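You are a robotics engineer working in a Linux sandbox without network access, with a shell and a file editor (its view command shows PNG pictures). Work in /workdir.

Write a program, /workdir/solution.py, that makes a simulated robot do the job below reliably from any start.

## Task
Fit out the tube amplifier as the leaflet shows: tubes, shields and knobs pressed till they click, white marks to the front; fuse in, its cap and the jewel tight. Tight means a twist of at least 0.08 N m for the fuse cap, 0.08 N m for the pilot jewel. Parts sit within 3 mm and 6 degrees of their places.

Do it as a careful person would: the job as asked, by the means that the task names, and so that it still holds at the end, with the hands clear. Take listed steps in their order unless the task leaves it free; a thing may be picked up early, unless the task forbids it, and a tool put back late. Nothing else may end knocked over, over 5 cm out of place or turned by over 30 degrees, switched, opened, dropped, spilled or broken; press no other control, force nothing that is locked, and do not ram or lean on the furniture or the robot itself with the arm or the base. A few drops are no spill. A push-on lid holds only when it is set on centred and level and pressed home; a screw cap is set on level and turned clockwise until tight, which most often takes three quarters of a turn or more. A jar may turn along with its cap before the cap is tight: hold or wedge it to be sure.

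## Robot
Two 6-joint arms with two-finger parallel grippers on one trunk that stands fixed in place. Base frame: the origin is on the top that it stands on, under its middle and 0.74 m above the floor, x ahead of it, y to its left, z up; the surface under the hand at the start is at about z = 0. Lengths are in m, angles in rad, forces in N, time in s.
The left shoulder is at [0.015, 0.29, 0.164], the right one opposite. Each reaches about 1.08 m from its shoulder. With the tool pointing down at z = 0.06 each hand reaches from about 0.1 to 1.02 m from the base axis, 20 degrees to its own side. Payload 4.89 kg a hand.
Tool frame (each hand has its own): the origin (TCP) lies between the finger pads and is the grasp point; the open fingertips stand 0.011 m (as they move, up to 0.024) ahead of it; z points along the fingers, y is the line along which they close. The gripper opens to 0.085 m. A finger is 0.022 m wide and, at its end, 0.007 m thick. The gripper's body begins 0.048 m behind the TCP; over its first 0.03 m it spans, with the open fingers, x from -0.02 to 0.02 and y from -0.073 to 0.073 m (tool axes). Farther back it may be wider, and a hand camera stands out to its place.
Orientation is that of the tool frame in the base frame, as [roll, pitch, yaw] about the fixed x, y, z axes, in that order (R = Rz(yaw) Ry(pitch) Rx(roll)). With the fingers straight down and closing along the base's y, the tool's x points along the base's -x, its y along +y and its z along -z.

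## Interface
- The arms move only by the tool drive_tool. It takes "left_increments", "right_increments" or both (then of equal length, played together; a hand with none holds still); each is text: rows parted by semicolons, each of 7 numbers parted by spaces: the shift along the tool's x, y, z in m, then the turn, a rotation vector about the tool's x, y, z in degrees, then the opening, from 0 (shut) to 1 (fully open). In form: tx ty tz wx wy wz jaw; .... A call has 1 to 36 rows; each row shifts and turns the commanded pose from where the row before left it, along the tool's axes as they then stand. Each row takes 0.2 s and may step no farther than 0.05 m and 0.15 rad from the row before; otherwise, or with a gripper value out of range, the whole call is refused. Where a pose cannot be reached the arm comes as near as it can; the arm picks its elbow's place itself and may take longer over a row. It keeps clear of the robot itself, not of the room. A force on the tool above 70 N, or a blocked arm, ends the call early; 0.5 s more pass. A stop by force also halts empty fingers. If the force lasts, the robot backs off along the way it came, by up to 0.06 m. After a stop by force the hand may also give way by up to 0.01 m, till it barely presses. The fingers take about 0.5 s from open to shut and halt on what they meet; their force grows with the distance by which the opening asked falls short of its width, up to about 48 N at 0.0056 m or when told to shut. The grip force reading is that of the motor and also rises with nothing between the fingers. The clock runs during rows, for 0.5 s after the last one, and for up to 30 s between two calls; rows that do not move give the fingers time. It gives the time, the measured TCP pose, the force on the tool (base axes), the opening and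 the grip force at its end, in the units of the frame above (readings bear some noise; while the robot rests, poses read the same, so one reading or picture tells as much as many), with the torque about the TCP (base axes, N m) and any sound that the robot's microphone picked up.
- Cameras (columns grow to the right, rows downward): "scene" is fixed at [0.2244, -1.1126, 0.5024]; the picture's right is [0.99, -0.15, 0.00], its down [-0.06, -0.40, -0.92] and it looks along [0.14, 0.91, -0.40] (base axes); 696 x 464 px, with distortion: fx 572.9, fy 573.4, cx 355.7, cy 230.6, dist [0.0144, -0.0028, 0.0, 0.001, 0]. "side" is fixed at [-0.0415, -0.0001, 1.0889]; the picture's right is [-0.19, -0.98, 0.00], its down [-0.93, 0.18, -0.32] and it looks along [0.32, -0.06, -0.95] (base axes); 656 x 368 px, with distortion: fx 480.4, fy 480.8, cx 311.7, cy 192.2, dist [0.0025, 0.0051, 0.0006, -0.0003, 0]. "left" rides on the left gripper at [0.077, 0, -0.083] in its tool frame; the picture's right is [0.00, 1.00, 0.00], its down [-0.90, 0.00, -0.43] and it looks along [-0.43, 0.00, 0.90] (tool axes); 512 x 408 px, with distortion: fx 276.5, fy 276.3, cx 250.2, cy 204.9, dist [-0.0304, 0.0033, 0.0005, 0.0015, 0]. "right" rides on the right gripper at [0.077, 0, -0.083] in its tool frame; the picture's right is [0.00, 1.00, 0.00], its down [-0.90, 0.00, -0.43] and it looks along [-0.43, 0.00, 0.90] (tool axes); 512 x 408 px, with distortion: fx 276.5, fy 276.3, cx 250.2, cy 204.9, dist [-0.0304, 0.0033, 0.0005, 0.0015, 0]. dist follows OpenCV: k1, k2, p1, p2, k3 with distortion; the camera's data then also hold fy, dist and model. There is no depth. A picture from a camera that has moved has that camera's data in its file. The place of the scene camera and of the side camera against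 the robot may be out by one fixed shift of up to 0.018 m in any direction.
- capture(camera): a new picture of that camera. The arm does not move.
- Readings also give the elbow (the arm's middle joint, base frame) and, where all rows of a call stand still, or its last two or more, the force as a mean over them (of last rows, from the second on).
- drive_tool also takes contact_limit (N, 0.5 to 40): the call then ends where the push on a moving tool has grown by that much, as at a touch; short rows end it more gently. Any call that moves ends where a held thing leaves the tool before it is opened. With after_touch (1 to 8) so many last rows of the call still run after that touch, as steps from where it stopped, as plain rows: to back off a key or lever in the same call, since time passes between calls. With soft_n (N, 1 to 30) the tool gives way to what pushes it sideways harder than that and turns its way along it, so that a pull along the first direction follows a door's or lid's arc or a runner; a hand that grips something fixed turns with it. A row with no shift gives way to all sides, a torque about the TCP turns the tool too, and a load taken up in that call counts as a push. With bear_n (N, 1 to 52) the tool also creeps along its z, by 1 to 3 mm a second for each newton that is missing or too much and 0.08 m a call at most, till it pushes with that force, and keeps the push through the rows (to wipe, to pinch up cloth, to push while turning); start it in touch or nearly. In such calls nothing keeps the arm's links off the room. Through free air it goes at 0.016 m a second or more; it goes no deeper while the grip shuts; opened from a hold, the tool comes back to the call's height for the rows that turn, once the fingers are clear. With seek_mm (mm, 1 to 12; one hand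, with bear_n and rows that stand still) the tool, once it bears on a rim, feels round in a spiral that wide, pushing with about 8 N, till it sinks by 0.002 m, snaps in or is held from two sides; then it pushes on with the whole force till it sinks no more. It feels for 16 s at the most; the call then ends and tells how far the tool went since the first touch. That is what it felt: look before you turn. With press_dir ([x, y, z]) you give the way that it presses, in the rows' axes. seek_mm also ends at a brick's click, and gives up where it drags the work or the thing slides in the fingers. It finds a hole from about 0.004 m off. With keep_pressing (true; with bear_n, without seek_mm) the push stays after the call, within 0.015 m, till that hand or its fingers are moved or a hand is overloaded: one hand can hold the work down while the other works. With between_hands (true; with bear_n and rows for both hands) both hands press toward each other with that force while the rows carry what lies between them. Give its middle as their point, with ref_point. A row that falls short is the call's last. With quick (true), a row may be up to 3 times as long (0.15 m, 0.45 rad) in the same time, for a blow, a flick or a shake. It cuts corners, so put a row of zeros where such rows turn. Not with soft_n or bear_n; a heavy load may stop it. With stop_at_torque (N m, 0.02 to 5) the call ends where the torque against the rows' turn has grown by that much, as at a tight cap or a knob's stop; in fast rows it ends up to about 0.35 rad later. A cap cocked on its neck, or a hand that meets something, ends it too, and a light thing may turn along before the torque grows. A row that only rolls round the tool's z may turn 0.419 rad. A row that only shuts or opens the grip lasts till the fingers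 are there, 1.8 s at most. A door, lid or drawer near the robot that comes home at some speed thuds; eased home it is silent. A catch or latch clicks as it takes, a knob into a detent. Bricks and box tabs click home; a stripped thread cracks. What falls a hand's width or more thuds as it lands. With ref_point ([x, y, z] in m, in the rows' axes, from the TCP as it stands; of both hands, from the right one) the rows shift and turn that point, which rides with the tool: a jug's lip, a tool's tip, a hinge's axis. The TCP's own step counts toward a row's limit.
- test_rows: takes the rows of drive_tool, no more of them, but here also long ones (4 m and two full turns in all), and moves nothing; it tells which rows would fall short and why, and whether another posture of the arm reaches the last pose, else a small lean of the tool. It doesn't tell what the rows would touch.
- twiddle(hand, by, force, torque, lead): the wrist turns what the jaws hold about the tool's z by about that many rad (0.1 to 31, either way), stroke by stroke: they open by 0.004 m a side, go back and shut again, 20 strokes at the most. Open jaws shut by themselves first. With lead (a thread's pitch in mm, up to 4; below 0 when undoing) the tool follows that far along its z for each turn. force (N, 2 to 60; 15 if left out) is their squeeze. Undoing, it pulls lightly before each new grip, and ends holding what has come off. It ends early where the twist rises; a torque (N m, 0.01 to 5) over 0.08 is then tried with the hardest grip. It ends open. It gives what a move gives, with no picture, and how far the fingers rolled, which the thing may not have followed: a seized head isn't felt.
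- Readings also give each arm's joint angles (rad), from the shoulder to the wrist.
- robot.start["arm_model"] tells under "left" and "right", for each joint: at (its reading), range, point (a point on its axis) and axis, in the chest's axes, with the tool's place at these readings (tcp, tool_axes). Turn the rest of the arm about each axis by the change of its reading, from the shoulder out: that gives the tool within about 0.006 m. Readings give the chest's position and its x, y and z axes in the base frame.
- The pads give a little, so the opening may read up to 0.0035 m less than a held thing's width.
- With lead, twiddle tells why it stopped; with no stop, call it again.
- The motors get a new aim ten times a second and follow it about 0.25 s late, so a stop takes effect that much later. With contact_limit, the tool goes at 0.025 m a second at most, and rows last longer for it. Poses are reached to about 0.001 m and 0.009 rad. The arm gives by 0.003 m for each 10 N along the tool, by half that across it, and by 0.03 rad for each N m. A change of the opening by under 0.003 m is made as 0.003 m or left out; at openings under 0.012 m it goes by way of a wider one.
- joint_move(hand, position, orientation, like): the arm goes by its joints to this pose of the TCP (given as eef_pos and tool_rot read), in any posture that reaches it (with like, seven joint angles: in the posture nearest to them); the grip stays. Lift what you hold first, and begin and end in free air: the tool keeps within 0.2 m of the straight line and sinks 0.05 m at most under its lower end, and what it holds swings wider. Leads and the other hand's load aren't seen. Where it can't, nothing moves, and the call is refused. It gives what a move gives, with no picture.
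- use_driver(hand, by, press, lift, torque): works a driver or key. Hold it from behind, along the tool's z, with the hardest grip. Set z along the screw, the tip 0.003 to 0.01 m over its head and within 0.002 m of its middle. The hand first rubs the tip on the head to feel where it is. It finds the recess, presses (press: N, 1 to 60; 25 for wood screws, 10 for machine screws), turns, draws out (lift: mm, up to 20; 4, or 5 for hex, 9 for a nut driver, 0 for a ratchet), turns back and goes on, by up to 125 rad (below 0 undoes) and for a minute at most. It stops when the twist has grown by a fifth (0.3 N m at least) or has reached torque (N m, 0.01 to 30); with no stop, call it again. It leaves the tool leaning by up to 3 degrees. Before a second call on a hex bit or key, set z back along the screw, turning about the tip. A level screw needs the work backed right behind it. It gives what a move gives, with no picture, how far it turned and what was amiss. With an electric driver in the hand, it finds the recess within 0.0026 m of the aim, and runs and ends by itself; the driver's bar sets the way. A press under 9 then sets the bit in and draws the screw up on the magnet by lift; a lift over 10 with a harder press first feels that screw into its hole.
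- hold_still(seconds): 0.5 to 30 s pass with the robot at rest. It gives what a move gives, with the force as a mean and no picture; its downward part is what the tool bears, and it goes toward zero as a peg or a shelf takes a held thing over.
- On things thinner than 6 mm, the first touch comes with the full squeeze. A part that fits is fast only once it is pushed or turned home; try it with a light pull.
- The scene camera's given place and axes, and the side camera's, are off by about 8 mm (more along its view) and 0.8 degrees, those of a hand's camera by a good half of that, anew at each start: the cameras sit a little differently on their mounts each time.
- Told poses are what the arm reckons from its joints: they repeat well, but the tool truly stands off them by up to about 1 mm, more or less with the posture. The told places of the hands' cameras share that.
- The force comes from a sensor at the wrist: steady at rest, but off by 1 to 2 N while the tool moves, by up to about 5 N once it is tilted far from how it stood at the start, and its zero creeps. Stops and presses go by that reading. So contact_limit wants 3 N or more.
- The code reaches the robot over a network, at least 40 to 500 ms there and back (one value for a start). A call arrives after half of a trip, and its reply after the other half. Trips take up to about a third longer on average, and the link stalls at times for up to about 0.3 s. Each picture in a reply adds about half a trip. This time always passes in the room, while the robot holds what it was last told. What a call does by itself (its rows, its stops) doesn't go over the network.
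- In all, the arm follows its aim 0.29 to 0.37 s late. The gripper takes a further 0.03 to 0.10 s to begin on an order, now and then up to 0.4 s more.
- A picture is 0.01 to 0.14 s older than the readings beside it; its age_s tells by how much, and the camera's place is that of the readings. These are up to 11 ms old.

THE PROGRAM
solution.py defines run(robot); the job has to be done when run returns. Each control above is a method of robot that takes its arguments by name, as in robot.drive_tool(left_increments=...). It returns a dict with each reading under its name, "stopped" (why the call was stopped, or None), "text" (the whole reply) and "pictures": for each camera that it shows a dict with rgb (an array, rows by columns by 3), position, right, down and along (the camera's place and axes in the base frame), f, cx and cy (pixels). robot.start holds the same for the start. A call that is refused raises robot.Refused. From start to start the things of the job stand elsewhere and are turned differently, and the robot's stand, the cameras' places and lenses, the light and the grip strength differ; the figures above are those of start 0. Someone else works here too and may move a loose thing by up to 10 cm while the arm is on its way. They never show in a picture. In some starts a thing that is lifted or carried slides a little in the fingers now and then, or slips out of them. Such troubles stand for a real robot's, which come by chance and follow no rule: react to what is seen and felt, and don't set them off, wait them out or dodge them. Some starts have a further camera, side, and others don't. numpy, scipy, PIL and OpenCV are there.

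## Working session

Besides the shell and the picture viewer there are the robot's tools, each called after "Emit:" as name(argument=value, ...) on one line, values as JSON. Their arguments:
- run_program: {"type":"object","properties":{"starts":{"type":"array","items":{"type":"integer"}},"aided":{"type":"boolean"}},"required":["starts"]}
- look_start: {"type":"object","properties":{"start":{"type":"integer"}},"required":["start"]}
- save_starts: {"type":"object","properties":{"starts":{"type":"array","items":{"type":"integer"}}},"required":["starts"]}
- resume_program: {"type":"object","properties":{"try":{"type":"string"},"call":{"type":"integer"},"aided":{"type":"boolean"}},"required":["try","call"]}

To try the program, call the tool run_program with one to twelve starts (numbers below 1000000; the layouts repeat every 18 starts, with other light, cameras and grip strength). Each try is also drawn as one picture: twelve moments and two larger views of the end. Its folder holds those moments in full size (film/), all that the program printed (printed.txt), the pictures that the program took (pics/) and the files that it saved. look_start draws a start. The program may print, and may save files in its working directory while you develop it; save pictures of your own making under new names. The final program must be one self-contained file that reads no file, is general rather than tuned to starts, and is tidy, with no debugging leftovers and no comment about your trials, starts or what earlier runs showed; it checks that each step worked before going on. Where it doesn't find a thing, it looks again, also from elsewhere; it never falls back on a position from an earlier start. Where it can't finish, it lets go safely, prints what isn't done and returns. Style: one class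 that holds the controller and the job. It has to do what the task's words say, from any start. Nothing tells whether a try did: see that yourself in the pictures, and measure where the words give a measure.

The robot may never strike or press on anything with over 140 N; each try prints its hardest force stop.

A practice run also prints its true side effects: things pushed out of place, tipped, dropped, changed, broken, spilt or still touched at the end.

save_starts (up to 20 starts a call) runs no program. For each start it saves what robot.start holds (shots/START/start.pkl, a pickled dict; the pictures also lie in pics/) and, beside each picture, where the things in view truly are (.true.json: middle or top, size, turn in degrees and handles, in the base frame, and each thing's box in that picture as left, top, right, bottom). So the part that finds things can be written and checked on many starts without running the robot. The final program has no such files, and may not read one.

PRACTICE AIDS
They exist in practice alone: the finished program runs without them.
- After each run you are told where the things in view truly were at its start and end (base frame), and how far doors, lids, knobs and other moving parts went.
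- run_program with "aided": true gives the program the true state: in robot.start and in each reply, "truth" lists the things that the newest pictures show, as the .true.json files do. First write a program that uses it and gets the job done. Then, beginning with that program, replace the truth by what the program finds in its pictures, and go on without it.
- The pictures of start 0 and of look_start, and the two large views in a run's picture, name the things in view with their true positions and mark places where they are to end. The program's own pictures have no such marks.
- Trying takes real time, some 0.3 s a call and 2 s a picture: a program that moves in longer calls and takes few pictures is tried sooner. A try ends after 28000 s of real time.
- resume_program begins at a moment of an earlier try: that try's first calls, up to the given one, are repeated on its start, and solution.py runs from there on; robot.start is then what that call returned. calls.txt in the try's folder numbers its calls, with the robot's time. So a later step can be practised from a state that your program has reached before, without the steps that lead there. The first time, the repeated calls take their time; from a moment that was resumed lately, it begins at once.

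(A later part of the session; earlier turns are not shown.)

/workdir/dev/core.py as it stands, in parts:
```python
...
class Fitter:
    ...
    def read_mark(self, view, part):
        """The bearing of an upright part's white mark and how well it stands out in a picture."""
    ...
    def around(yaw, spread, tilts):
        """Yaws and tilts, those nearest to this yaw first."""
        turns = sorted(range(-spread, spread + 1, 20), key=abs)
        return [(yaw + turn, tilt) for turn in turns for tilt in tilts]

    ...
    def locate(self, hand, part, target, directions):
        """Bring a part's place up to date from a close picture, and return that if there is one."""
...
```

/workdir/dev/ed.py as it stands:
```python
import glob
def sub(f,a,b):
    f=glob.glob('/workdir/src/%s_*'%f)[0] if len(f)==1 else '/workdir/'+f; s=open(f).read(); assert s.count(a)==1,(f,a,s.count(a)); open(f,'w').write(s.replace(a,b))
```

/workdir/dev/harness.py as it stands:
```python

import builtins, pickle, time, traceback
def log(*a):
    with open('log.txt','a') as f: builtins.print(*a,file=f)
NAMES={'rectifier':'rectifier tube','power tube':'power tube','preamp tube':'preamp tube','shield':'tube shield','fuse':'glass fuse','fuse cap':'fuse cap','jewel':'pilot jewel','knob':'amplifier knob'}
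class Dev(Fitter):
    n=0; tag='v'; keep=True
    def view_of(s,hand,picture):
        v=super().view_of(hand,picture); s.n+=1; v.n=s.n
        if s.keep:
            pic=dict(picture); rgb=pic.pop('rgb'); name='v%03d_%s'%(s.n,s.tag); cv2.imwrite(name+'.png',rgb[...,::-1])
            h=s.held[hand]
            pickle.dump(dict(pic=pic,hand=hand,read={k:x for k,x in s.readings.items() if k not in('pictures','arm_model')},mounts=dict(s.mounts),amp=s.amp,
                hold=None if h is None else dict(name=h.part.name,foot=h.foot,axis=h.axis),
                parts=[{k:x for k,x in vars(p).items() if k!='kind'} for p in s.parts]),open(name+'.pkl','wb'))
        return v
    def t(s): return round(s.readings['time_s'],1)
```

```bash
cd /workdir; cat src/i_job.py src/z_run.py; cat dev/mk.sh dev/x3.py dev/x7.py
```

```text
    # ---- The job

    def fit(self, hand, part, place):
        """Bring a part to a place, by way of better grips if need be, and make it fast there."""
        for _ in range(7):
            if not part.sure:
                self.examine(hand, part)
            grasp, aim = self.plan(hand, part, place)
            if part.place is None:
                grasp = self.last_look(hand, part, grasp)
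            if grasp is None:
                continue
            if not self.pick(hand, part, grasp):
                if part.name in SCREWED:
                    return self.screw(hand, part.place)
                self.release(hand, part.place)
                return True
            clearings = list(self.clearings(hand, part))
            for margin in (0.004, 0.002):
                goal = self.destination(hand, self.held[hand], place, aim, clearings, self.obstacles(margin))
                if goal is not None:
                    break
            else:
                raise RuntimeError(f"there is nowhere to take the {part.name}")
            if aim != "home":
                self.set_down(hand, goal)
                continue
            self.insert(hand, place, goal)
            if part.name in SCREWED:
                return self.screw(hand, place)
            self.release(hand, place)
            return part.name == "fuse" or self.snap(hand, part)
        raise RuntimeError(f"the {part.name} could not be stood up")

    def open_places(self, name):
        filled = [part.place for part in self.parts if part.name == name and part.done]
        return [place for place in KINDS[name].places if place not in filled]

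    def choose(self, name):
        """The next part of a kind, and the place in which to try it."""
        parts = [part for part in self.parts if part.name == name and not part.done]
        if not parts:
            raise RuntimeError(f"no {name} was found")
        parts.sort(key=lambda part: part.first_x)
        pairs = sorted(zip(parts, self.open_places(name)), key=lambda pair: pair[0].axis[2] < 0.5)
        pairs = [pair for pair in pairs if pair[0].place is not None] or pairs
        part, place = pairs[self.mishaps % len(pairs)]
        if name != "shield":
            return part, part.place or place
        return part, min([place] + self.open_places(name), key=part.tried.count)

    def let_go(self, hand):
        """Put back what the hand still holds, and get it clear."""
        hold = self.held[hand]
        if hold is not None and self.holding(hand, hold.width):
            self.put_back(hand)
        self.held[hand] = None
        here = self.where(hand)
        out = level(bearing(here.point - self.bases[hand]))
        for shift in (0.05 * UP, 0.04 * UP + 0.03 * out, 0.01 * UP + 0.06 * out):
            if self.in_reach(hand, [shifted(here, shift)]):
                return self.move(hand, [shifted(here, shift)], step=0.015)

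    def fit_all(self, name):
        """Fill each place of a kind, looking over the bench anew after any mishap."""
        hand = self.hand_for(name)
        self.use(hand)
        if self.amp is None:
            self.find_amp(hand)
        if not self.mounts[hand].any():
            self.calibrate(hand)
            self.survey(hand)
        self.mishaps = 0
        for _ in range(14):
            if not self.open_places(name):
                return
            try:
                part, place = self.choose(name)
                part.done = self.fit(hand, part, place)
                part.tried = part.tried + [place]
            except (RuntimeError, self.robot.Refused) as trouble:
                self.mishaps += 1
                if self.mishaps > 6:
                    raise
                print(f"Looking again, since {trouble}.")
                self.let_go(hand)
                self.survey(hand, thorough=self.mishaps == 3)
        raise RuntimeError(f"a {name} would not hold in its place")

    def work(self):
        """Fit the parts in the leaflet's order, and take the hands away."""
        try:
            for name in KINDS:
                self.fit_all(name)
            print("The amplifier is fitted out.")
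        except (RuntimeError, self.robot.Refused) as trouble:
            missing = [f"{len(self.open_places(name))} x {name}" for name in KINDS if self.open_places(name)]
            print(f"Gave up, since {trouble}. Not fitted: {', '.join(missing)}.")
        for hand in SIDES:
            try:
                self.let_go(hand)
                self.park(hand)
            except (RuntimeError, self.robot.Refused) as trouble:
                print(f"The {hand} hand is not clear, since {trouble}.")


def run(robot):
    Fitter(robot).work()
#!/bin/sh
# mk.sh [experiment ...]: build solution.py
cd /workdir
cat src/[a-y]_*.py > dev/core.py
if [ -n "$1" ]; then cat dev/core.py dev/harness.py > solution.py; for x in "$@"; do cat dev/$x.py >> solution.py; done; else cat dev/core.py src/z_run.py > solution.py; fi
python -m py_compile solution.py
def desc(p): return '%s foot%s ax%s mark %s sc %.2f'%(p.name,(p.foot*1000).round(1),p.axis.round(2),None if p.mark is None else round(float(wrap(p.mark)),1),p.score)
def ps(g): return None if g is None else '%s y%.0f t%.0f'%((g.point*1000).round(1),wrap(g.yaw),g.tilt)
np.set_printoptions(suppress=True,linewidth=200)
class Job(Dev):
    TAGS=('survey','find_mark','find_posture','pick','insert','align','calibrate')
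    def L(s,*a): log('%6.1f #%d'%(s.t(),s.robot.n),*a)
    def tr(s,p):
        T=[t for t in s.readings.get('truth') or [] if t['name']==NAMES[p.name]]
        if not T: return ''
        m=s.middle(p); t=min(T,key=lambda t:np.linalg.norm(m-t['centre']))
        return '| truth d%s mark %.0f T%d'%(((m-t['centre'])*1000).round(1),wrap(t['yaw']-90),t['tilt'])
    def survey(s,h,**k):
        s.tag='survey'; super().survey(h,**k); s.L('survey',h,'amp',s.amp.round(4))
        for p in s.parts:
            if p.place is None and s.hand_for(p.name)==h: log('      ',desc(p))
    def calibrate(s,h): s.tag='cal'; k=s.keep; s.keep=False; super().calibrate(h); s.keep=k
    def examine(s,h,p):
        s.tag='exam'
        try: super().examine(h,p)
        finally: s.L(' examined',desc(p),s.tr(p))
    def read_end(s,v,p): e=super().read_end(v,p); s.L('   end v%d %.2f cos %.2f'%(v.n,e,(s.eye(v)[0]-p.foot)@p.axis/np.linalg.norm(s.eye(v)[0]-p.foot))); return e
    def read_mark(s,v,p): m=super().read_mark(v,p); s.L('   mark v%d %s %.1f/%.2f'%(v.n,s.tag,wrap(m[0]),m[1]),s.tr(p) if hasattr(p,'name') else ''); return m
    def plan(s,h,p,place):
        c=time.process_time(); n=s.robot.n; g,aim=super().plan(h,p,place); s.L(' plan',p.name,place,ps(g),aim,'cpu %.1f calls %d'%(time.process_time()-c,s.robot.n-n)); return g,aim
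    def adopt(s,p,fits):
        r=super().adopt(p,fits)
        if s.tag=='pick' or not r: s.L('   seen' if r else '   NOT SEEN v%d %.2f'%(s.n,max([f.score for f in fits],default=0)),desc(p),s.tr(p))
        return r
    def last_look(s,h,p,g): s.tag='pick'; return super().last_look(h,p,g)
    def pick(s,h,p,g):
        r=super().pick(h,p,g); s.L(' picked',r,'open',s.opening(h),'foot',(s.held[h].foot*1000).round(1)); return r
    def set_down(s,h,g): s.L(' set down',ps(g)); super().set_down(h,g)
    def insert(s,h,place,g): s.tag='insert'; s.L(' insert',ps(g)); super().insert(h,place,g)
    def track_amp(s,h,v):
        a=s.amp.copy(); n=s.n; super().track_amp(h,v); d=s.amp-a
        if s.n>n or np.hypot(*d[:2])>.001: s.L('   amp moved',(d[:2]*1000).round(1),d[2].round(2),'extra views',s.n-n)
    def align(s,h,p): s.tag='align'; super().align(h,p)
    def feel(s,h,g):
        r=super().feel(h,g)
        if r or s.held[h]: s.L('   feel',r,((s.measured(h)[0]-g.point)*1000).round(1),'F',s.force(h))
        return r
    def play(s,h,rows,**o):
        r=super().play(h,rows,**o)
        s.strokes=getattr(s,'strokes',0)+1 if o.get('bear_n')==4 else getattr(s,'strokes',0)*('contact_limit' not in o)
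        if o.get('bear_n')==4 and not r and s.strokes>1 and abs(s.twist(h))<.06 and np.abs(s.force(h)).max()<12: return r
        if 'bear_n' in o or 'stop_at_torque' in o or (r and 'contact_limit' not in o):
            s.L('   ',{k:v for k,v in o.items() if k!='press_dir'},(s.measured(h)[0]*1000).round(1),'y%.1f'%wrap(s.where(h).yaw),'F',s.force(h),'Tz',s.twist(h),(r or '')[-70:],'CLICK' if s.clicked() else '')
        return r
    def tighten(s,h,l,z): y=s.where(h).yaw; r=super().tighten(h,l,z); s.L('   tighten',r,'strokes',s.strokes,'zero',z,'Tz',s.twist(h),'turn %.1f'%wrap(y-s.where(h).yaw)); return r
    def note(s,reply):
        for l in reply['text'].splitlines():
            if 'heard' in l and 'snap' not in l: s.L('   !!',l)
        return super().note(reply)
    def fit(s,h,p,place):
        s.L('FIT',desc(p),place)
        pickle.dump({k:v for k,v in vars(s).items() if k not in('robot','readings')},open('state%04d.pkl'%s.robot.n,'wb'))
        try: r=super().fit(h,p,place)
        except Exception as e: s.L('TROUBLE',repr(e),traceback.format_exc().splitlines()[-7:-1:2]); raise
        s.L('DONE' if r else 'NOT FAST',p.name); return r
class Counted:
    def __init__(s,r): s.r=r; s.n=0; s.start=r.start; s.Refused=r.Refused
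    def __getattr__(s,k):
        def f(**a): s.n+=1; return getattr(s.r,k)(**a)
        return f
def verdict(s):
    if 'truth' not in s.robot.start: return
    s.keep=False; s.view_from('right',s.on_amp([0,0,0]),.54,0,25)
    T={(t['name'],*t['centre']):t for t in s.readings.get('truth') or []}
    ch=[t for t in T.values() if 'chassis' in t['name']] or [dict(centre=[*s.amp[:2].round(4),0],yaw=round(s.amp[2]-90,1))]
    a=np.array(ch[0]['centre'])*[1,1,0]; out=[]; Z={'rectifier':.105,'power tube':.113,'preamp tube':.096,'shield':.102,'fuse':.09,'fuse cap':.098,'jewel':.08,'knob':.079}
    for n,k in KINDS.items():
        for pl in k.places:
            ts=[t for t in T.values() if t['name']==NAMES[n]]; goal=a+spin(ch[0]['yaw']+90)@[*pl,Z[n]]
            t=min(ts,key=lambda t:np.linalg.norm(goal-t['centre']),default=None)
            if t is None or np.linalg.norm(goal-t['centre'])>.02: out.append('' if n in('preamp tube','fuse') and t is None else n[:4]+':?'); continue
            d=(t['centre']-goal)*1000; e=wrap(t['yaw']-ch[0]['yaw']) if k.mark else 0
            if np.abs(d).max()>1.6 or abs(d[2])>.6 or abs(e)>2.5 or t['tilt']>1: out.append('%s:%s/%d/T%d'%(n[:4],d.round(0),e,t['tilt']))
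    s.L('VERDICT amp',ch[0]['centre'],ch[0]['yaw'],' '.join(filter(None,out)))
def run(robot):
    s=Job(Counted(robot))
    try: s.work()
    except Exception: log(traceback.format_exc()); raise
    s.L('END cpu',round(time.process_time())); verdict(s)

DROP=('fuse cap','jewel','knob')
class Drop(Job):
    drops=0; armed=False
    def pick(s,h,p,g):
        r=super().pick(h,p,g); s.armed=p.name in DROP and s.mishaps<(4 if p.name=='knob' else 1) and s.rng.random()<(.6 if p.name=='knob' else 1); return r
    def move(s,h,poses,step=.04):
        if s.armed and s.held[h] is not None and len(poses)>4:
            s.armed=False; k=int(s.rng.integers(1,max(2,int(len(poses)*.7))))
            super().move(h,poses[:k],step); j=s.jaws[h]; at=s.measured(h)[0]; s.pause(h,2,jaw=s.held[h].width+.012); s.pause(h,2,jaw=0.)
            s.L('!! dropped',s.held[h].part.name,'at',at.round(3)); raise RuntimeError('it was dropped')
        return super().move(h,poses,step)
    def survey(s,h,**k):
        super().survey(h,**k)
        T=[t for t in s.readings.get('truth') or [] if t['name'] in [NAMES[n] for n in DROP] and (t['tilt']>5 or t['centre'][2]>.03)]
        log('       truth',[(t['name'][-5:],t['centre'],t['tilt']) for t in T])
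    def work(s):
        for name in DROP:
            try: s.fit_all(name)
            except RuntimeError as e: s.L('TROUBLE GAVE UP',name,e); s.let_go('right')
        s.park('right')
def run(robot):
    s=Drop(Counted(robot)); s.rng=np.random.default_rng(int(abs(robot.start['left_eef_pos'][1])*1e4))
    try: s.work()
    except Exception: log(traceback.format_exc()); raise
    s.L('END')
```

```bash
cd /workdir/dev; cat > a.py <<'EOF'
from ed import sub
sub('f','''        best = 0.0
        while yaws and best < 0.08:
            seen = Record(**vars(part))
            view = self.locate(hand, seen, target, self.around(yaws.pop(0), 40, (0, 20, -20, 40)))
            if view is not None:
                mark, strength = self.read_mark(view, seen)
''','''        best, foot = 0.0, part.foot
        while yaws and best < 0.08:
            view = self.locate(hand, part, target, self.around(yaws.pop(0), 40, (0, 20, -20, 40)))
            if view is not None:
                mark, strength = self.read_mark(view, part)
                part.foot = foot
''')
EOF
python a.py; sh mk.sh x3 x7; cat sm.sh; cat lg.sh; ls /workdir; ls /workdir/runs 2>/dev/null | tail -3; df -h /workdir | tail -1
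```

```text
#!/bin/sh
# sm.sh NNN: the notable lines of a run's logs
for d in /workdir/runs/$1*; do echo "== $d"; grep -E "TROUBLE|!!|NOT FAST|tighten False|set down|END|VERDICT|Error|STOP|extra views [2-9]" $d/log.txt | cut -c1-${2:-130} | head -${3:-14}; done
#!/bin/sh
# lg.sh RUN fromcall tocall
awk -v a=$2 -v b=$3 '{ if ($2 ~ /^#/) n=substr($2,2)+0; if (n>=a && n<=b) print }' /workdir/runs/$1/log.txt | sed "s/'stop_at_torque'/sat/; s/ e grew.*/ STOP/; s/or is held from.*/HELD/; s/  */ /g" | cut -c1-${4:-160}
__pycache__
dev
pics
runs
shots
solution.py
src
start0
tabl.py
036_start124
036_start125
036_start130
/dev/vda        252G  4.9G   77G   6% /
```

Emit:
run_program(starts=[113,124,130,131,134,137,140,141], aided=true)

```text
start 113: the program ran to its end; ended at 1964 s after 1072 calls; force stops 0; side effects: none; picture: runs/037_start113/film.png
truly, at the start (base frame, m): rectifier tube middle [0.26, 0.305, 0.052], turned -40.0 degrees; power tube middle [0.39, 0.305, 0.06], turned -150.0 degrees; power tube middle [0.325, 0.305, 0.06], turned -65.0 degrees; preamp tube middle [0.39, 0.235, 0.04], turned -90.0 degrees; tube shield middle [0.425, -0.225, 0.04], turned -90.0 degrees; preamp tube middle [0.325, 0.235, 0.04], turned -90.0 degrees; tube shield middle [0.359, -0.225, 0.04], turned -90.0 degrees; preamp tube middle [0.26, 0.235, 0.04], turned -90.0 degrees; tube shield middle [0.293, -0.225, 0.04], turned -90.0 degrees; fuse cap middle [0.443, -0.348, 0.025], turned 88.0 degrees; pilot jewel middle [0.369, -0.282, 0.023], turned -64.0 degrees; amplifier knob middle [0.212, -0.211, 0.022], turned -52.0 degrees; amplifier knob middle [0.31, -0.3, 0.022], turned -140.0 degrees; amplifier knob middle [0.249, -0.3, 0.022],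 turned -20.0 degrees; amplifier knob middle [0.188, -0.3, 0.022], turned -110.0 degrees; amplifier leaflet middle [0.585, -0.39, 0.133], turned -90.0 degrees
truly, at the end (base frame, m): rectifier tube middle [0.26, 0.305, 0.052], turned -40.0 degrees; power tube middle [0.39, 0.305, 0.06], turned -150.0 degrees; power tube middle [0.325, 0.305, 0.06], turned -65.0 degrees; preamp tube middle [0.39, 0.235, 0.04], turned -90.0 degrees; tube shield middle [0.425, -0.225, 0.04], turned -90.0 degrees; preamp tube middle [0.325, 0.235, 0.04], turned -90.0 degrees; tube shield middle [0.366, -0.226, 0.04], turned -97.0 degrees; preamp tube middle [0.26, 0.235, 0.04], turned -90.0 degrees; tube shield middle [0.293, -0.225, 0.04], turned -90.0 degrees; fuse cap middle [0.302, 0.132, 0.098], turned -86.0 degrees; pilot jewel middle [0.302, -0.132, 0.08], turned -80.0 degrees; amplifier knob middle [0.264, -0.08, 0.077], turned -69.0 degrees; amplifier knob middle [0.338, -0.203, 0.022], turned -22.0 degrees; amplifier knob middle [0.25, 0.031, 0.079], turned -91.0 degrees; amplifier knob middle [0.25, 0.093, 0.079], turned -88.0 degrees; tour t-shirt middle [0.314, 0.486, 0.035], its own corners (two of the hem, then the upper outer ends) [[0.338, 0.426, 0.001], [0.291, 0.477, 0.001], [0.325, 0.592, 0.001], [0.353, 0.51, 0.001]], the middle of its top edge [0.336, 0.502, 0.077], 17% lying open
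Looking again, since it was dropped.
Looking again, since it was dropped.
Looking again, since it was dropped.
Looking again, since it was dropped.
Looking again, since it was dropped.
Looking again, since there is no way to take the knob.
Looking again, since there is no way to take the knob.
Looking again, since there is no way to take the knob.

start 124: the program ran to its end; ended at 2470 s after 1258 calls; force stops 0; side effects: none; picture: runs/037_start124/film.png
truly, at the start (base frame, m): rectifier tube middle [0.31, 0.355, 0.052], turned -40.0 degrees; power tube middle [0.44, 0.355, 0.06], turned -150.0 degrees; power tube middle [0.375, 0.355, 0.06], turned -65.0 degrees; preamp tube middle [0.44, 0.285, 0.04], turned -90.0 degrees; tube shield middle [0.475, -0.175, 0.04], turned -90.0 degrees; preamp tube middle [0.375, 0.285, 0.04], turned -90.0 degrees; tube shield middle [0.409, -0.175, 0.04], turned -90.0 degrees; preamp tube middle [0.31, 0.285, 0.04], turned -90.0 degrees; tube shield middle [0.343, -0.175, 0.04], turned -90.0 degrees; fuse cap middle [0.417, -0.276, 0.025], turned 114.0 degrees; pilot jewel middle [0.45, -0.218, 0.023], turned 177.0 degrees; amplifier knob middle [0.258, -0.185, 0.022], turned 175.0 degrees; amplifier knob middle [0.36, -0.25, 0.022], turned -140.0 degrees; amplifier knob middle [0.299, -0.25, 0.022], turned -20.0 degrees; amplifier knob middle [0.238, -0.25, 0.022], turned -110.0 degrees; tour t-shirt middle [0.364, 0.536, 0.035], its own corners (two of the hem, then the upper outer ends) [[0.388, 0.476, 0.001], [0.341, 0.527, 0.001], [0.375, 0.642, 0.001], [0.403, 0.561, 0.001]], the middle of its top edge [0.386, 0.552, 0.077], 17% lying open
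truly, at the end (base frame, m): rectifier tube middle [0.31, 0.355, 0.052], turned -40.0 degrees; power tube middle [0.44, 0.355, 0.06], turned -150.0 degrees; power tube middle [0.375, 0.355, 0.06], turned -65.0 degrees; preamp tube middle [0.44, 0.285, 0.04], turned -90.0 degrees; tube shield middle [0.475, -0.175, 0.04], turned -90.0 degrees; preamp tube middle [0.375, 0.285, 0.04], turned -90.0 degrees; tube shield middle [0.409, -0.175, 0.04], turned -90.0 degrees; preamp tube middle [0.31, 0.285, 0.04], turned -90.0 degrees; tube shield middle [0.339, -0.179, 0.04], turned -87.0 degrees; fuse cap middle [0.359, -0.201, 0.022], turned 99.0 degrees; pilot jewel middle [0.407, -0.145, 0.023], turned 122.0 degrees; amplifier knob middle [0.294, -0.179, 0.023], turned -171.0 degrees; amplifier knob middle [0.356, -0.156, 0.022], turned 125.0 degrees; amplifier knob middle [0.3, 0.081, 0.079], turned -91.0 degrees; amplifier knob middle [0.303, -0.069, 0.076], turned -101.0 degrees; tour t-shirt middle [0.364, 0.536, 0.035], its own corners (two of the hem, then the upper outer ends) [[0.388, 0.476, 0.001], [0.341, 0.527, 0.001], [0.375, 0.642, 0.001], [0.403, 0.561, 0.001]], the middle of its top edge [0.386, 0.552, 0.077], 17% lying open
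Looking again, since it was dropped.
Looking again, since there is no way to take the fuse cap.
Looking again, since there is no way to take the fuse cap.
Looking again, since there is no way to take the fuse cap.
Looking again, since there is no way to take the fuse cap.
Looking again, since there is no way to take the fuse cap.
Looking again, since it was dropped.
Looking again, since no jewel was found.
Looking again, since no jewel was found.
Looking again, since no jewel was found.
Looking again, since no jewel was found.
Looking again, since no jewel was found.
Looking again, since it was dropped.
Looking again, since it was dropped.
Looking again, since it was dropped.
Looking again, since no knob was found.
Looking again, since no knob was found.
Looking again, since no knob was found.

start 130: the program ran to its end; ended at 2348 s after 1047 calls; force stops 0; side effects: none; picture: runs/037_start130/film.png
truly, at the start (base frame, m): rectifier tube middle [0.31, 0.255, 0.052], turned -40.0 degrees; power tube middle [0.44, 0.255, 0.06], turned -150.0 degrees; power tube middle [0.375, 0.255, 0.06], turned -65.0 degrees; preamp tube middle [0.44, 0.185, 0.04], turned -90.0 degrees; tube shield middle [0.475, -0.275, 0.04], turned -90.0 degrees; preamp tube middle [0.375, 0.185, 0.04], turned -90.0 degrees; tube shield middle [0.409, -0.275, 0.04], turned -90.0 degrees; preamp tube middle [0.31, 0.185, 0.04], turned -90.0 degrees; tube shield middle [0.343, -0.275, 0.04], turned -90.0 degrees; fuse cap middle [0.504, -0.389, 0.025], turned -123.0 degrees; pilot jewel middle [0.38, -0.394, 0.023], turned -1.0 degrees; amplifier knob middle [0.275, -0.275, 0.022], turned -55.0 degrees; amplifier knob middle [0.36, -0.35, 0.022], turned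 -140.0 degrees; amplifier knob middle [0.299, -0.35, 0.022], turned -20.0 degrees; amplifier knob middle [0.238, -0.35, 0.022], turned -110.0 degrees; amplifier leaflet middle [0.635, -0.44, 0.133], turned -90.0 degrees
truly, at the end (base frame, m): rectifier tube middle [0.31, 0.255, 0.052], turned -40.0 degrees; power tube middle [0.44, 0.255, 0.06], turned -150.0 degrees; power tube middle [0.375, 0.255, 0.06], turned -65.0 degrees; preamp tube middle [0.44, 0.185, 0.04], turned -90.0 degrees; tube shield middle [0.475, -0.275, 0.04], turned -90.0 degrees; preamp tube middle [0.375, 0.185, 0.04], turned -90.0 degrees; tube shield middle [0.409, -0.275, 0.04], turned -90.0 degrees; preamp tube middle [0.31, 0.185, 0.04], turned -90.0 degrees; tube shield middle [0.343, -0.275, 0.04], turned -90.0 degrees; fuse cap middle [0.468, -0.079, 0.025], turned -118.0 degrees; pilot jewel middle [0.352, -0.182, 0.08], turned 15.0 degrees; amplifier knob middle [0.344, -0.209, 0.076], turned -59.0 degrees; amplifier knob middle [0.3, -0.081, 0.079], turned -89.0 degrees; amplifier knob middle [0.388, -0.302, 0.022], turned -31.0 degrees; amplifier knob middle [0.3, 0.043, 0.079], turned -89.0 degrees; amplifier leaflet middle [0.635, -0.44, 0.133], turned -90.0 degrees
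Looking again, since it was dropped.
Looking again, since the fuse cap is no longer where it was seen.
Looking again, since the fuse cap is no longer where it was seen.
Looking again, since there is no way to take the fuse cap.
Looking again, since there is no way to take the fuse cap.
Looking again, since there is no way to take the fuse cap.
Looking again, since it was dropped.
Looking again, since it was dropped.
Looking again, since it was dropped.
Looking again, since it was dropped.
Looking again, since it was dropped.
Looking again, since there is no way to take the knob.
Looking again, since there is no way to take the knob.

start 131: the program ran to its end; ended at 1944 s after 997 calls; force stops 0; side effects: none; picture: runs/037_start131/film.png
truly, at the start (base frame, m): glass fuse middle [0.195, 0.235, 0.028], turned -90.0 degrees; rectifier tube middle [0.26, 0.305, 0.052], turned -40.0 degrees; power tube middle [0.39, 0.305, 0.06], turned -150.0 degrees; power tube middle [0.325, 0.305, 0.06], turned -65.0 degrees; preamp tube middle [0.39, 0.235, 0.04], turned -90.0 degrees; tube shield middle [0.425, -0.225, 0.04], turned -90.0 degrees; preamp tube middle [0.325, 0.235, 0.04], turned -90.0 degrees; tube shield middle [0.359, -0.225, 0.04], turned -90.0 degrees; preamp tube middle [0.26, 0.235, 0.04], turned -90.0 degrees; tube shield middle [0.293, -0.225, 0.04], turned -90.0 degrees; fuse cap middle [0.443, -0.348, 0.025], turned 88.0 degrees; pilot jewel middle [0.369, -0.282, 0.023], turned -64.0 degrees; amplifier knob middle [0.212, -0.211, 0.022], turned -52.0 degrees; amplifier knob middle [0.31, -0.3, 0.022], turned -140.0 degrees; amplifier knob middle [0.249, -0.3, 0.022], turned -20.0 degrees; amplifier knob middle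 [0.188, -0.3, 0.022], turned -110.0 degrees
truly, at the end (base frame, m): rectifier tube middle [0.26, 0.305, 0.052], turned -40.0 degrees; power tube middle [0.39, 0.305, 0.06], turned -150.0 degrees; power tube middle [0.325, 0.305, 0.06], turned -65.0 degrees; preamp tube middle [0.39, 0.235, 0.04], turned -90.0 degrees; tube shield middle [0.425, -0.223, 0.04], turned -90.0 degrees; preamp tube middle [0.325, 0.235, 0.04], turned -90.0 degrees; tube shield middle [0.359, -0.225, 0.04], turned -90.0 degrees; preamp tube middle [0.26, 0.235, 0.04], turned -90.0 degrees; tube shield middle [0.293, -0.225, 0.04], turned -90.0 degrees; fuse cap middle [0.302, 0.133, 0.098], turned 85.0 degrees; pilot jewel middle [0.303, -0.131, 0.08], turned -22.0 degrees; amplifier knob middle [0.25, 0.094, 0.079], turned -91.0 degrees; amplifier knob middle [0.25, -0.03, 0.079], turned -90.0 degrees; amplifier knob middle [0.251, -0.092, 0.079], turned -91.0 degrees; amplifier knob middle [0.252, -0.183, 0.023], turned 141.0 degrees; tour t-shirt middle [0.314, 0.486, 0.035], its own corners (two of the hem, then the upper outer ends) [[0.338, 0.426, 0.001], [0.291, 0.477, 0.001], [0.325, 0.592, 0.001], [0.353, 0.511, 0.001]], the middle of its top edge [0.336, 0.502, 0.077], 17% lying open
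Looking again, since it was dropped.
Looking again, since it was dropped.
Looking again, since it was dropped.
Looking again, since it was dropped.
Looking again, since there is no way to take the knob.
Looking again, since it was dropped.
Looking again, since there is no way to take the knob.
Looking again, since there is no way to take the knob.

start 134: the program ran to its end; ended at 1410 s after 856 calls; force stops 0; side effects: none; picture: runs/037_start134/film.png
truly, at the start (base frame, m): rectifier tube middle [0.31, 0.255, 0.052], turned -40.0 degrees; power tube middle [0.44, 0.255, 0.06], turned -150.0 degrees; power tube middle [0.375, 0.255, 0.06], turned -65.0 degrees; preamp tube middle [0.44, 0.185, 0.04], turned -90.0 degrees; tube shield middle [0.475, -0.275, 0.04], turned -90.0 degrees; preamp tube middle [0.375, 0.185, 0.04], turned -90.0 degrees; tube shield middle [0.409, -0.275, 0.04], turned -90.0 degrees; preamp tube middle [0.31, 0.185, 0.04], turned -90.0 degrees; tube shield middle [0.343, -0.275, 0.04], turned -90.0 degrees; fuse cap middle [0.363, -0.395, 0.025], turned 18.0 degrees; pilot jewel middle [0.403, -0.459, 0.01], turned 3.0 degrees; amplifier knob middle [0.267, -0.256, 0.022], turned 29.0 degrees; amplifier knob middle [0.36, -0.35, 0.022], turned -140.0 degrees; amplifier knob middle [0.299, -0.35, 0.022], turned -20.0 degrees; amplifier knob middle [0.236, -0.362, 0.022], turned -38.0 degrees; amplifier leaflet middle [0.644, -0.458, 0.133], turned -90.0 degrees
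truly, at the end (base frame, m): rectifier tube middle [0.31, 0.255, 0.052], turned -40.0 degrees; power tube middle [0.44, 0.255, 0.06], turned -150.0 degrees; power tube middle [0.375, 0.255, 0.06], turned -65.0 degrees; preamp tube middle [0.44, 0.185, 0.04], turned -90.0 degrees; tube shield middle [0.475, -0.275, 0.04], turned -90.0 degrees; preamp tube middle [0.375, 0.185, 0.04], turned -90.0 degrees; tube shield middle [0.43, -0.325, 0.04], turned -90.0 degrees; preamp tube middle [0.31, 0.185, 0.04], turned -90.0 degrees; tube shield middle [0.343, -0.275, 0.04], turned -90.0 degrees; fuse cap middle [0.353, 0.081, 0.098], turned -32.0 degrees; pilot jewel middle [0.352, -0.183, 0.08], turned 114.0 degrees; amplifier knob middle [0.301, 0.042, 0.079], turned -89.0 degrees; amplifier knob middle [0.301, -0.082, 0.079], turned -92.0 degrees; amplifier knob middle [0.301, -0.02, 0.079], turned -92.0 degrees; amplifier knob middle [0.416, -0.256, 0.022], turned 122.0 degrees; amplifier leaflet middle [0.644, -0.458, 0.133], turned -90.0 degrees
Looking again, since it was dropped.
Looking again, since it was dropped.
Looking again, since it was dropped.
Looking again, since it was dropped.
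Looking again, since it was dropped.
Looking again, since it was dropped.
Looking again, since there is no way to take the knob.
Looking again, since there is no way to take the knob.

start 137: the program ran to its end; ended at 1990 s after 971 calls; force stops 0; side effects: none; picture: runs/037_start137/film.png
truly, at the start (base frame, m): rectifier tube middle [0.26, 0.305, 0.052], turned -40.0 degrees; power tube middle [0.39, 0.305, 0.06], turned -150.0 degrees; power tube middle [0.325, 0.305, 0.06], turned -65.0 degrees; preamp tube middle [0.39, 0.235, 0.04], turned -90.0 degrees; tube shield middle [0.425, -0.225, 0.04], turned -90.0 degrees; preamp tube middle [0.325, 0.235, 0.04], turned -90.0 degrees; tube shield middle [0.359, -0.225, 0.04], turned -90.0 degrees; preamp tube middle [0.26, 0.235, 0.04], turned -90.0 degrees; tube shield middle [0.293, -0.225, 0.04], turned -90.0 degrees; fuse cap middle [0.453, -0.338, 0.025], turned 100.0 degrees; pilot jewel middle [0.398, -0.415, 0.01], turned -5.0 degrees; amplifier knob middle [0.24, -0.22, 0.022], turned 13.0 degrees; amplifier knob middle [0.31, -0.3, 0.022], turned -140.0 degrees; amplifier knob middle [0.249, -0.3, 0.022], turned -20.0 degrees; amplifier knob middle [0.188, -0.3, 0.022], turned -110.0 degrees; amplifier leaflet middle [0.585, -0.39, 0.133], turned -90.0 degrees
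truly, at the end (base frame, m): rectifier tube middle [0.26, 0.305, 0.052], turned -40.0 degrees; power tube middle [0.39, 0.305, 0.06], turned -150.0 degrees; power tube middle [0.325, 0.305, 0.06], turned -65.0 degrees; preamp tube middle [0.39, 0.235, 0.04], turned -90.0 degrees; tube shield middle [0.369, -0.281, 0.04], turned -92.0 degrees; preamp tube middle [0.325, 0.235, 0.04], turned -90.0 degrees; tube shield middle [0.359, -0.225, 0.04], turned -90.0 degrees; preamp tube middle [0.26, 0.235, 0.04], turned -90.0 degrees; tube shield middle [0.293, -0.225, 0.04], turned -90.0 degrees; fuse cap middle [0.302, 0.132, 0.098], turned 91.0 degrees; pilot jewel middle [0.302, -0.132, 0.08], turned -39.0 degrees; amplifier knob middle [0.25, 0.031, 0.079], turned -90.0 degrees; amplifier knob middle [0.391, -0.392, 0.011], turned 104.0 degrees; amplifier knob middle [0.25, -0.031, 0.079], turned -89.0 degrees; amplifier knob middle [0.25, 0.093, 0.079], turned -88.0 degrees; tour t-shirt middle [0.314, 0.486, 0.035], its own corners (two of the hem, then the upper outer ends) [[0.338, 0.426, 0.001], [0.291, 0.477, 0.001], [0.325, 0.592, 0.001], [0.353, 0.51, 0.001]], the middle of its top edge [0.336, 0.502, 0.077], 17% lying open
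Looking again, since it was dropped.
Looking again, since it was dropped.
Looking again, since it was dropped.
Looking again, since it was dropped.
Looking again, since no knob was found.
Looking again, since no knob was found.
Looking again, since no knob was found.
Looking again, since no knob was found.

start 140: the program ran to its end; ended at 3107 s after 1374 calls; force stops 0; side effects: none; picture: runs/037_start140/film.png
truly, at the start (base frame, m): glass fuse middle [0.195, 0.235, 0.028], turned -90.0 degrees; rectifier tube middle [0.26, 0.305, 0.052], turned -40.0 degrees; power tube middle [0.39, 0.305, 0.06], turned -150.0 degrees; power tube middle [0.325, 0.305, 0.06], turned -65.0 degrees; preamp tube middle [0.39, 0.235, 0.04], turned -90.0 degrees; tube shield middle [0.425, -0.225, 0.04], turned -90.0 degrees; preamp tube middle [0.325, 0.235, 0.04], turned -90.0 degrees; tube shield middle [0.359, -0.225, 0.04], turned -90.0 degrees; preamp tube middle [0.26, 0.235, 0.04], turned -90.0 degrees; tube shield middle [0.287, -0.238, 0.027], turned -85.0 degrees; fuse cap middle [0.367, -0.3, 0.025], turned -90.0 degrees; pilot jewel middle [0.381, -0.344, 0.023], turned 37.0 degrees; amplifier knob middle [0.225, -0.225, 0.022], turned -55.0 degrees; amplifier knob middle [0.31, -0.3, 0.022], turned -140.0 degrees; amplifier knob middle [0.249, -0.3, 0.022], turned -20.0 degrees; amplifier knob middle [0.188, -0.3, 0.022], turned -110.0 degrees
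truly, at the end (base frame, m): rectifier tube middle [0.26, 0.305, 0.052], turned -40.0 degrees; power tube middle [0.39, 0.305, 0.06], turned -150.0 degrees; power tube middle [0.325, 0.305, 0.06], turned -65.0 degrees; preamp tube middle [0.39, 0.235, 0.04], turned -90.0 degrees; tube shield middle [0.425, -0.225, 0.04], turned -90.0 degrees; preamp tube middle [0.325, 0.235, 0.04], turned -90.0 degrees; tube shield middle [0.359, -0.225, 0.04], turned -90.0 degrees; preamp tube middle [0.26, 0.235, 0.04], turned -90.0 degrees; tube shield middle [0.33, -0.234, 0.027], turned 7.0 degrees; fuse cap middle [0.394, -0.061, 0.079], turned -79.0 degrees; pilot jewel middle [0.302, -0.132, 0.08], turned -57.0 degrees; amplifier knob middle [0.25, 0.093, 0.079], turned -90.0 degrees; amplifier knob middle [0.25, 0.031, 0.079], turned -90.0 degrees; amplifier knob middle [0.279, -0.322, 0.023], turned 8.0 degrees; amplifier knob middle [0.419, -0.174, 0.022], turned -128.0 degrees; tour t-shirt middle [0.314, 0.486, 0.035], its own corners (two of the hem, then the upper outer ends) [[0.338, 0.426, 0.001], [0.291, 0.477, 0.001], [0.325, 0.592, 0.001], [0.353, 0.51, 0.001]], the middle of its top edge [0.336, 0.502, 0.077], 17% lying open
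Looking again, since it was dropped.
Looking again, since no fuse cap was found.
Looking again, since no fuse cap was found.
Looking again, since no fuse cap was found.
Looking again, since no fuse cap was found.
Looking again, since no fuse cap was found.
Looking again, since it was dropped.
Looking again, since it was dropped.
Looking again, since it was dropped.
Looking again, since there is no way to take the knob.
Looking again, since there is no way to take the knob.
Looking again, since there is no way to take the knob.
Looking again, since there is no way to take the knob.

start 141: the program ran to its end; ended at 2276 s after 1204 calls; force stops 0; side effects: none; picture: runs/037_start141/film.png
truly, at the start (base frame, m): glass fuse middle [0.245, 0.335, 0.028], turned -90.0 degrees; rectifier tube middle [0.31, 0.405, 0.052], turned -40.0 degrees; power tube middle [0.44, 0.405, 0.06], turned -150.0 degrees; power tube middle [0.375, 0.405, 0.06], turned -65.0 degrees; preamp tube middle [0.44, 0.335, 0.04], turned -90.0 degrees; tube shield middle [0.475, -0.125, 0.04], turned -90.0 degrees; preamp tube middle [0.375, 0.335, 0.04], turned -90.0 degrees; tube shield middle [0.412, -0.138, 0.027], turned -86.0 degrees; preamp tube middle [0.31, 0.335, 0.04], turned -90.0 degrees; tube shield middle [0.329, -0.136, 0.027], turned 89.0 degrees; fuse cap middle [0.437, -0.228, 0.025], turned -67.0 degrees; pilot jewel middle [0.388, -0.296, 0.01], turned 80.0 degrees; amplifier knob middle [0.275, -0.125, 0.022], turned -55.0 degrees; amplifier knob middle [0.36, -0.2, 0.022], turned -140.0 degrees; amplifier knob middle [0.299, -0.2, 0.022], turned -20.0 degrees; amplifier knob middle [0.238, -0.2, 0.022], turned -110.0 degrees
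truly, at the end (base frame, m): rectifier tube middle [0.31, 0.405, 0.052], turned -40.0 degrees; power tube middle [0.44, 0.405, 0.06], turned -150.0 degrees; power tube middle [0.375, 0.405, 0.06], turned -65.0 degrees; preamp tube middle [0.44, 0.335, 0.04], turned -90.0 degrees; tube shield middle [0.475, -0.125, 0.04], turned -90.0 degrees; preamp tube middle [0.375, 0.335, 0.04], turned -90.0 degrees; tube shield middle [0.44, -0.136, 0.027], turned 3.0 degrees; preamp tube middle [0.31, 0.335, 0.04], turned -90.0 degrees; tube shield middle [0.34, -0.136, 0.027], turned 0.0 degrees; fuse cap middle [0.458, -0.098, 0.025], turned -69.0 degrees; pilot jewel middle [0.43, -0.175, 0.023], turned -170.0 degrees; amplifier knob middle [0.302, 0.041, 0.076], turned -73.0 degrees; amplifier knob middle [0.3, 0.131, 0.079], turned -90.0 degrees; amplifier knob middle [0.324, -0.065, 0.076], turned -63.0 degrees; amplifier knob middle [0.3, 0.193, 0.079], turned -88.0 degrees; tour t-shirt middle [0.364, 0.586, 0.035], its own corners (two of the hem, then the upper outer ends) [[0.388, 0.526, 0.001], [0.341, 0.577, 0.001], [0.375, 0.692, 0.001], [0.403, 0.611, 0.001]], the middle of its top edge [0.386, 0.602, 0.077], 17% lying open
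Looking again, since it was dropped.
Looking again, since there is no way to take the fuse cap.
Looking again, since there is no way to take the fuse cap.
Looking again, since no fuse cap was found.
Looking again, since there is no way to take the fuse cap.
Looking again, since there is no way to take the fuse cap.
Looking again, since it was dropped.
Looking again, since no jewel was found.
Looking again, since no jewel was found.
Looking again, since no jewel was found.
Looking again, since no jewel was found.
Looking again, since no jewel was found.
Looking again, since it was dropped.
Looking again, since it was dropped.
Looking again, since it was dropped.
Looking again, since no knob was found.
Looking again, since no knob was found.
Looking again, since no knob was found.
```

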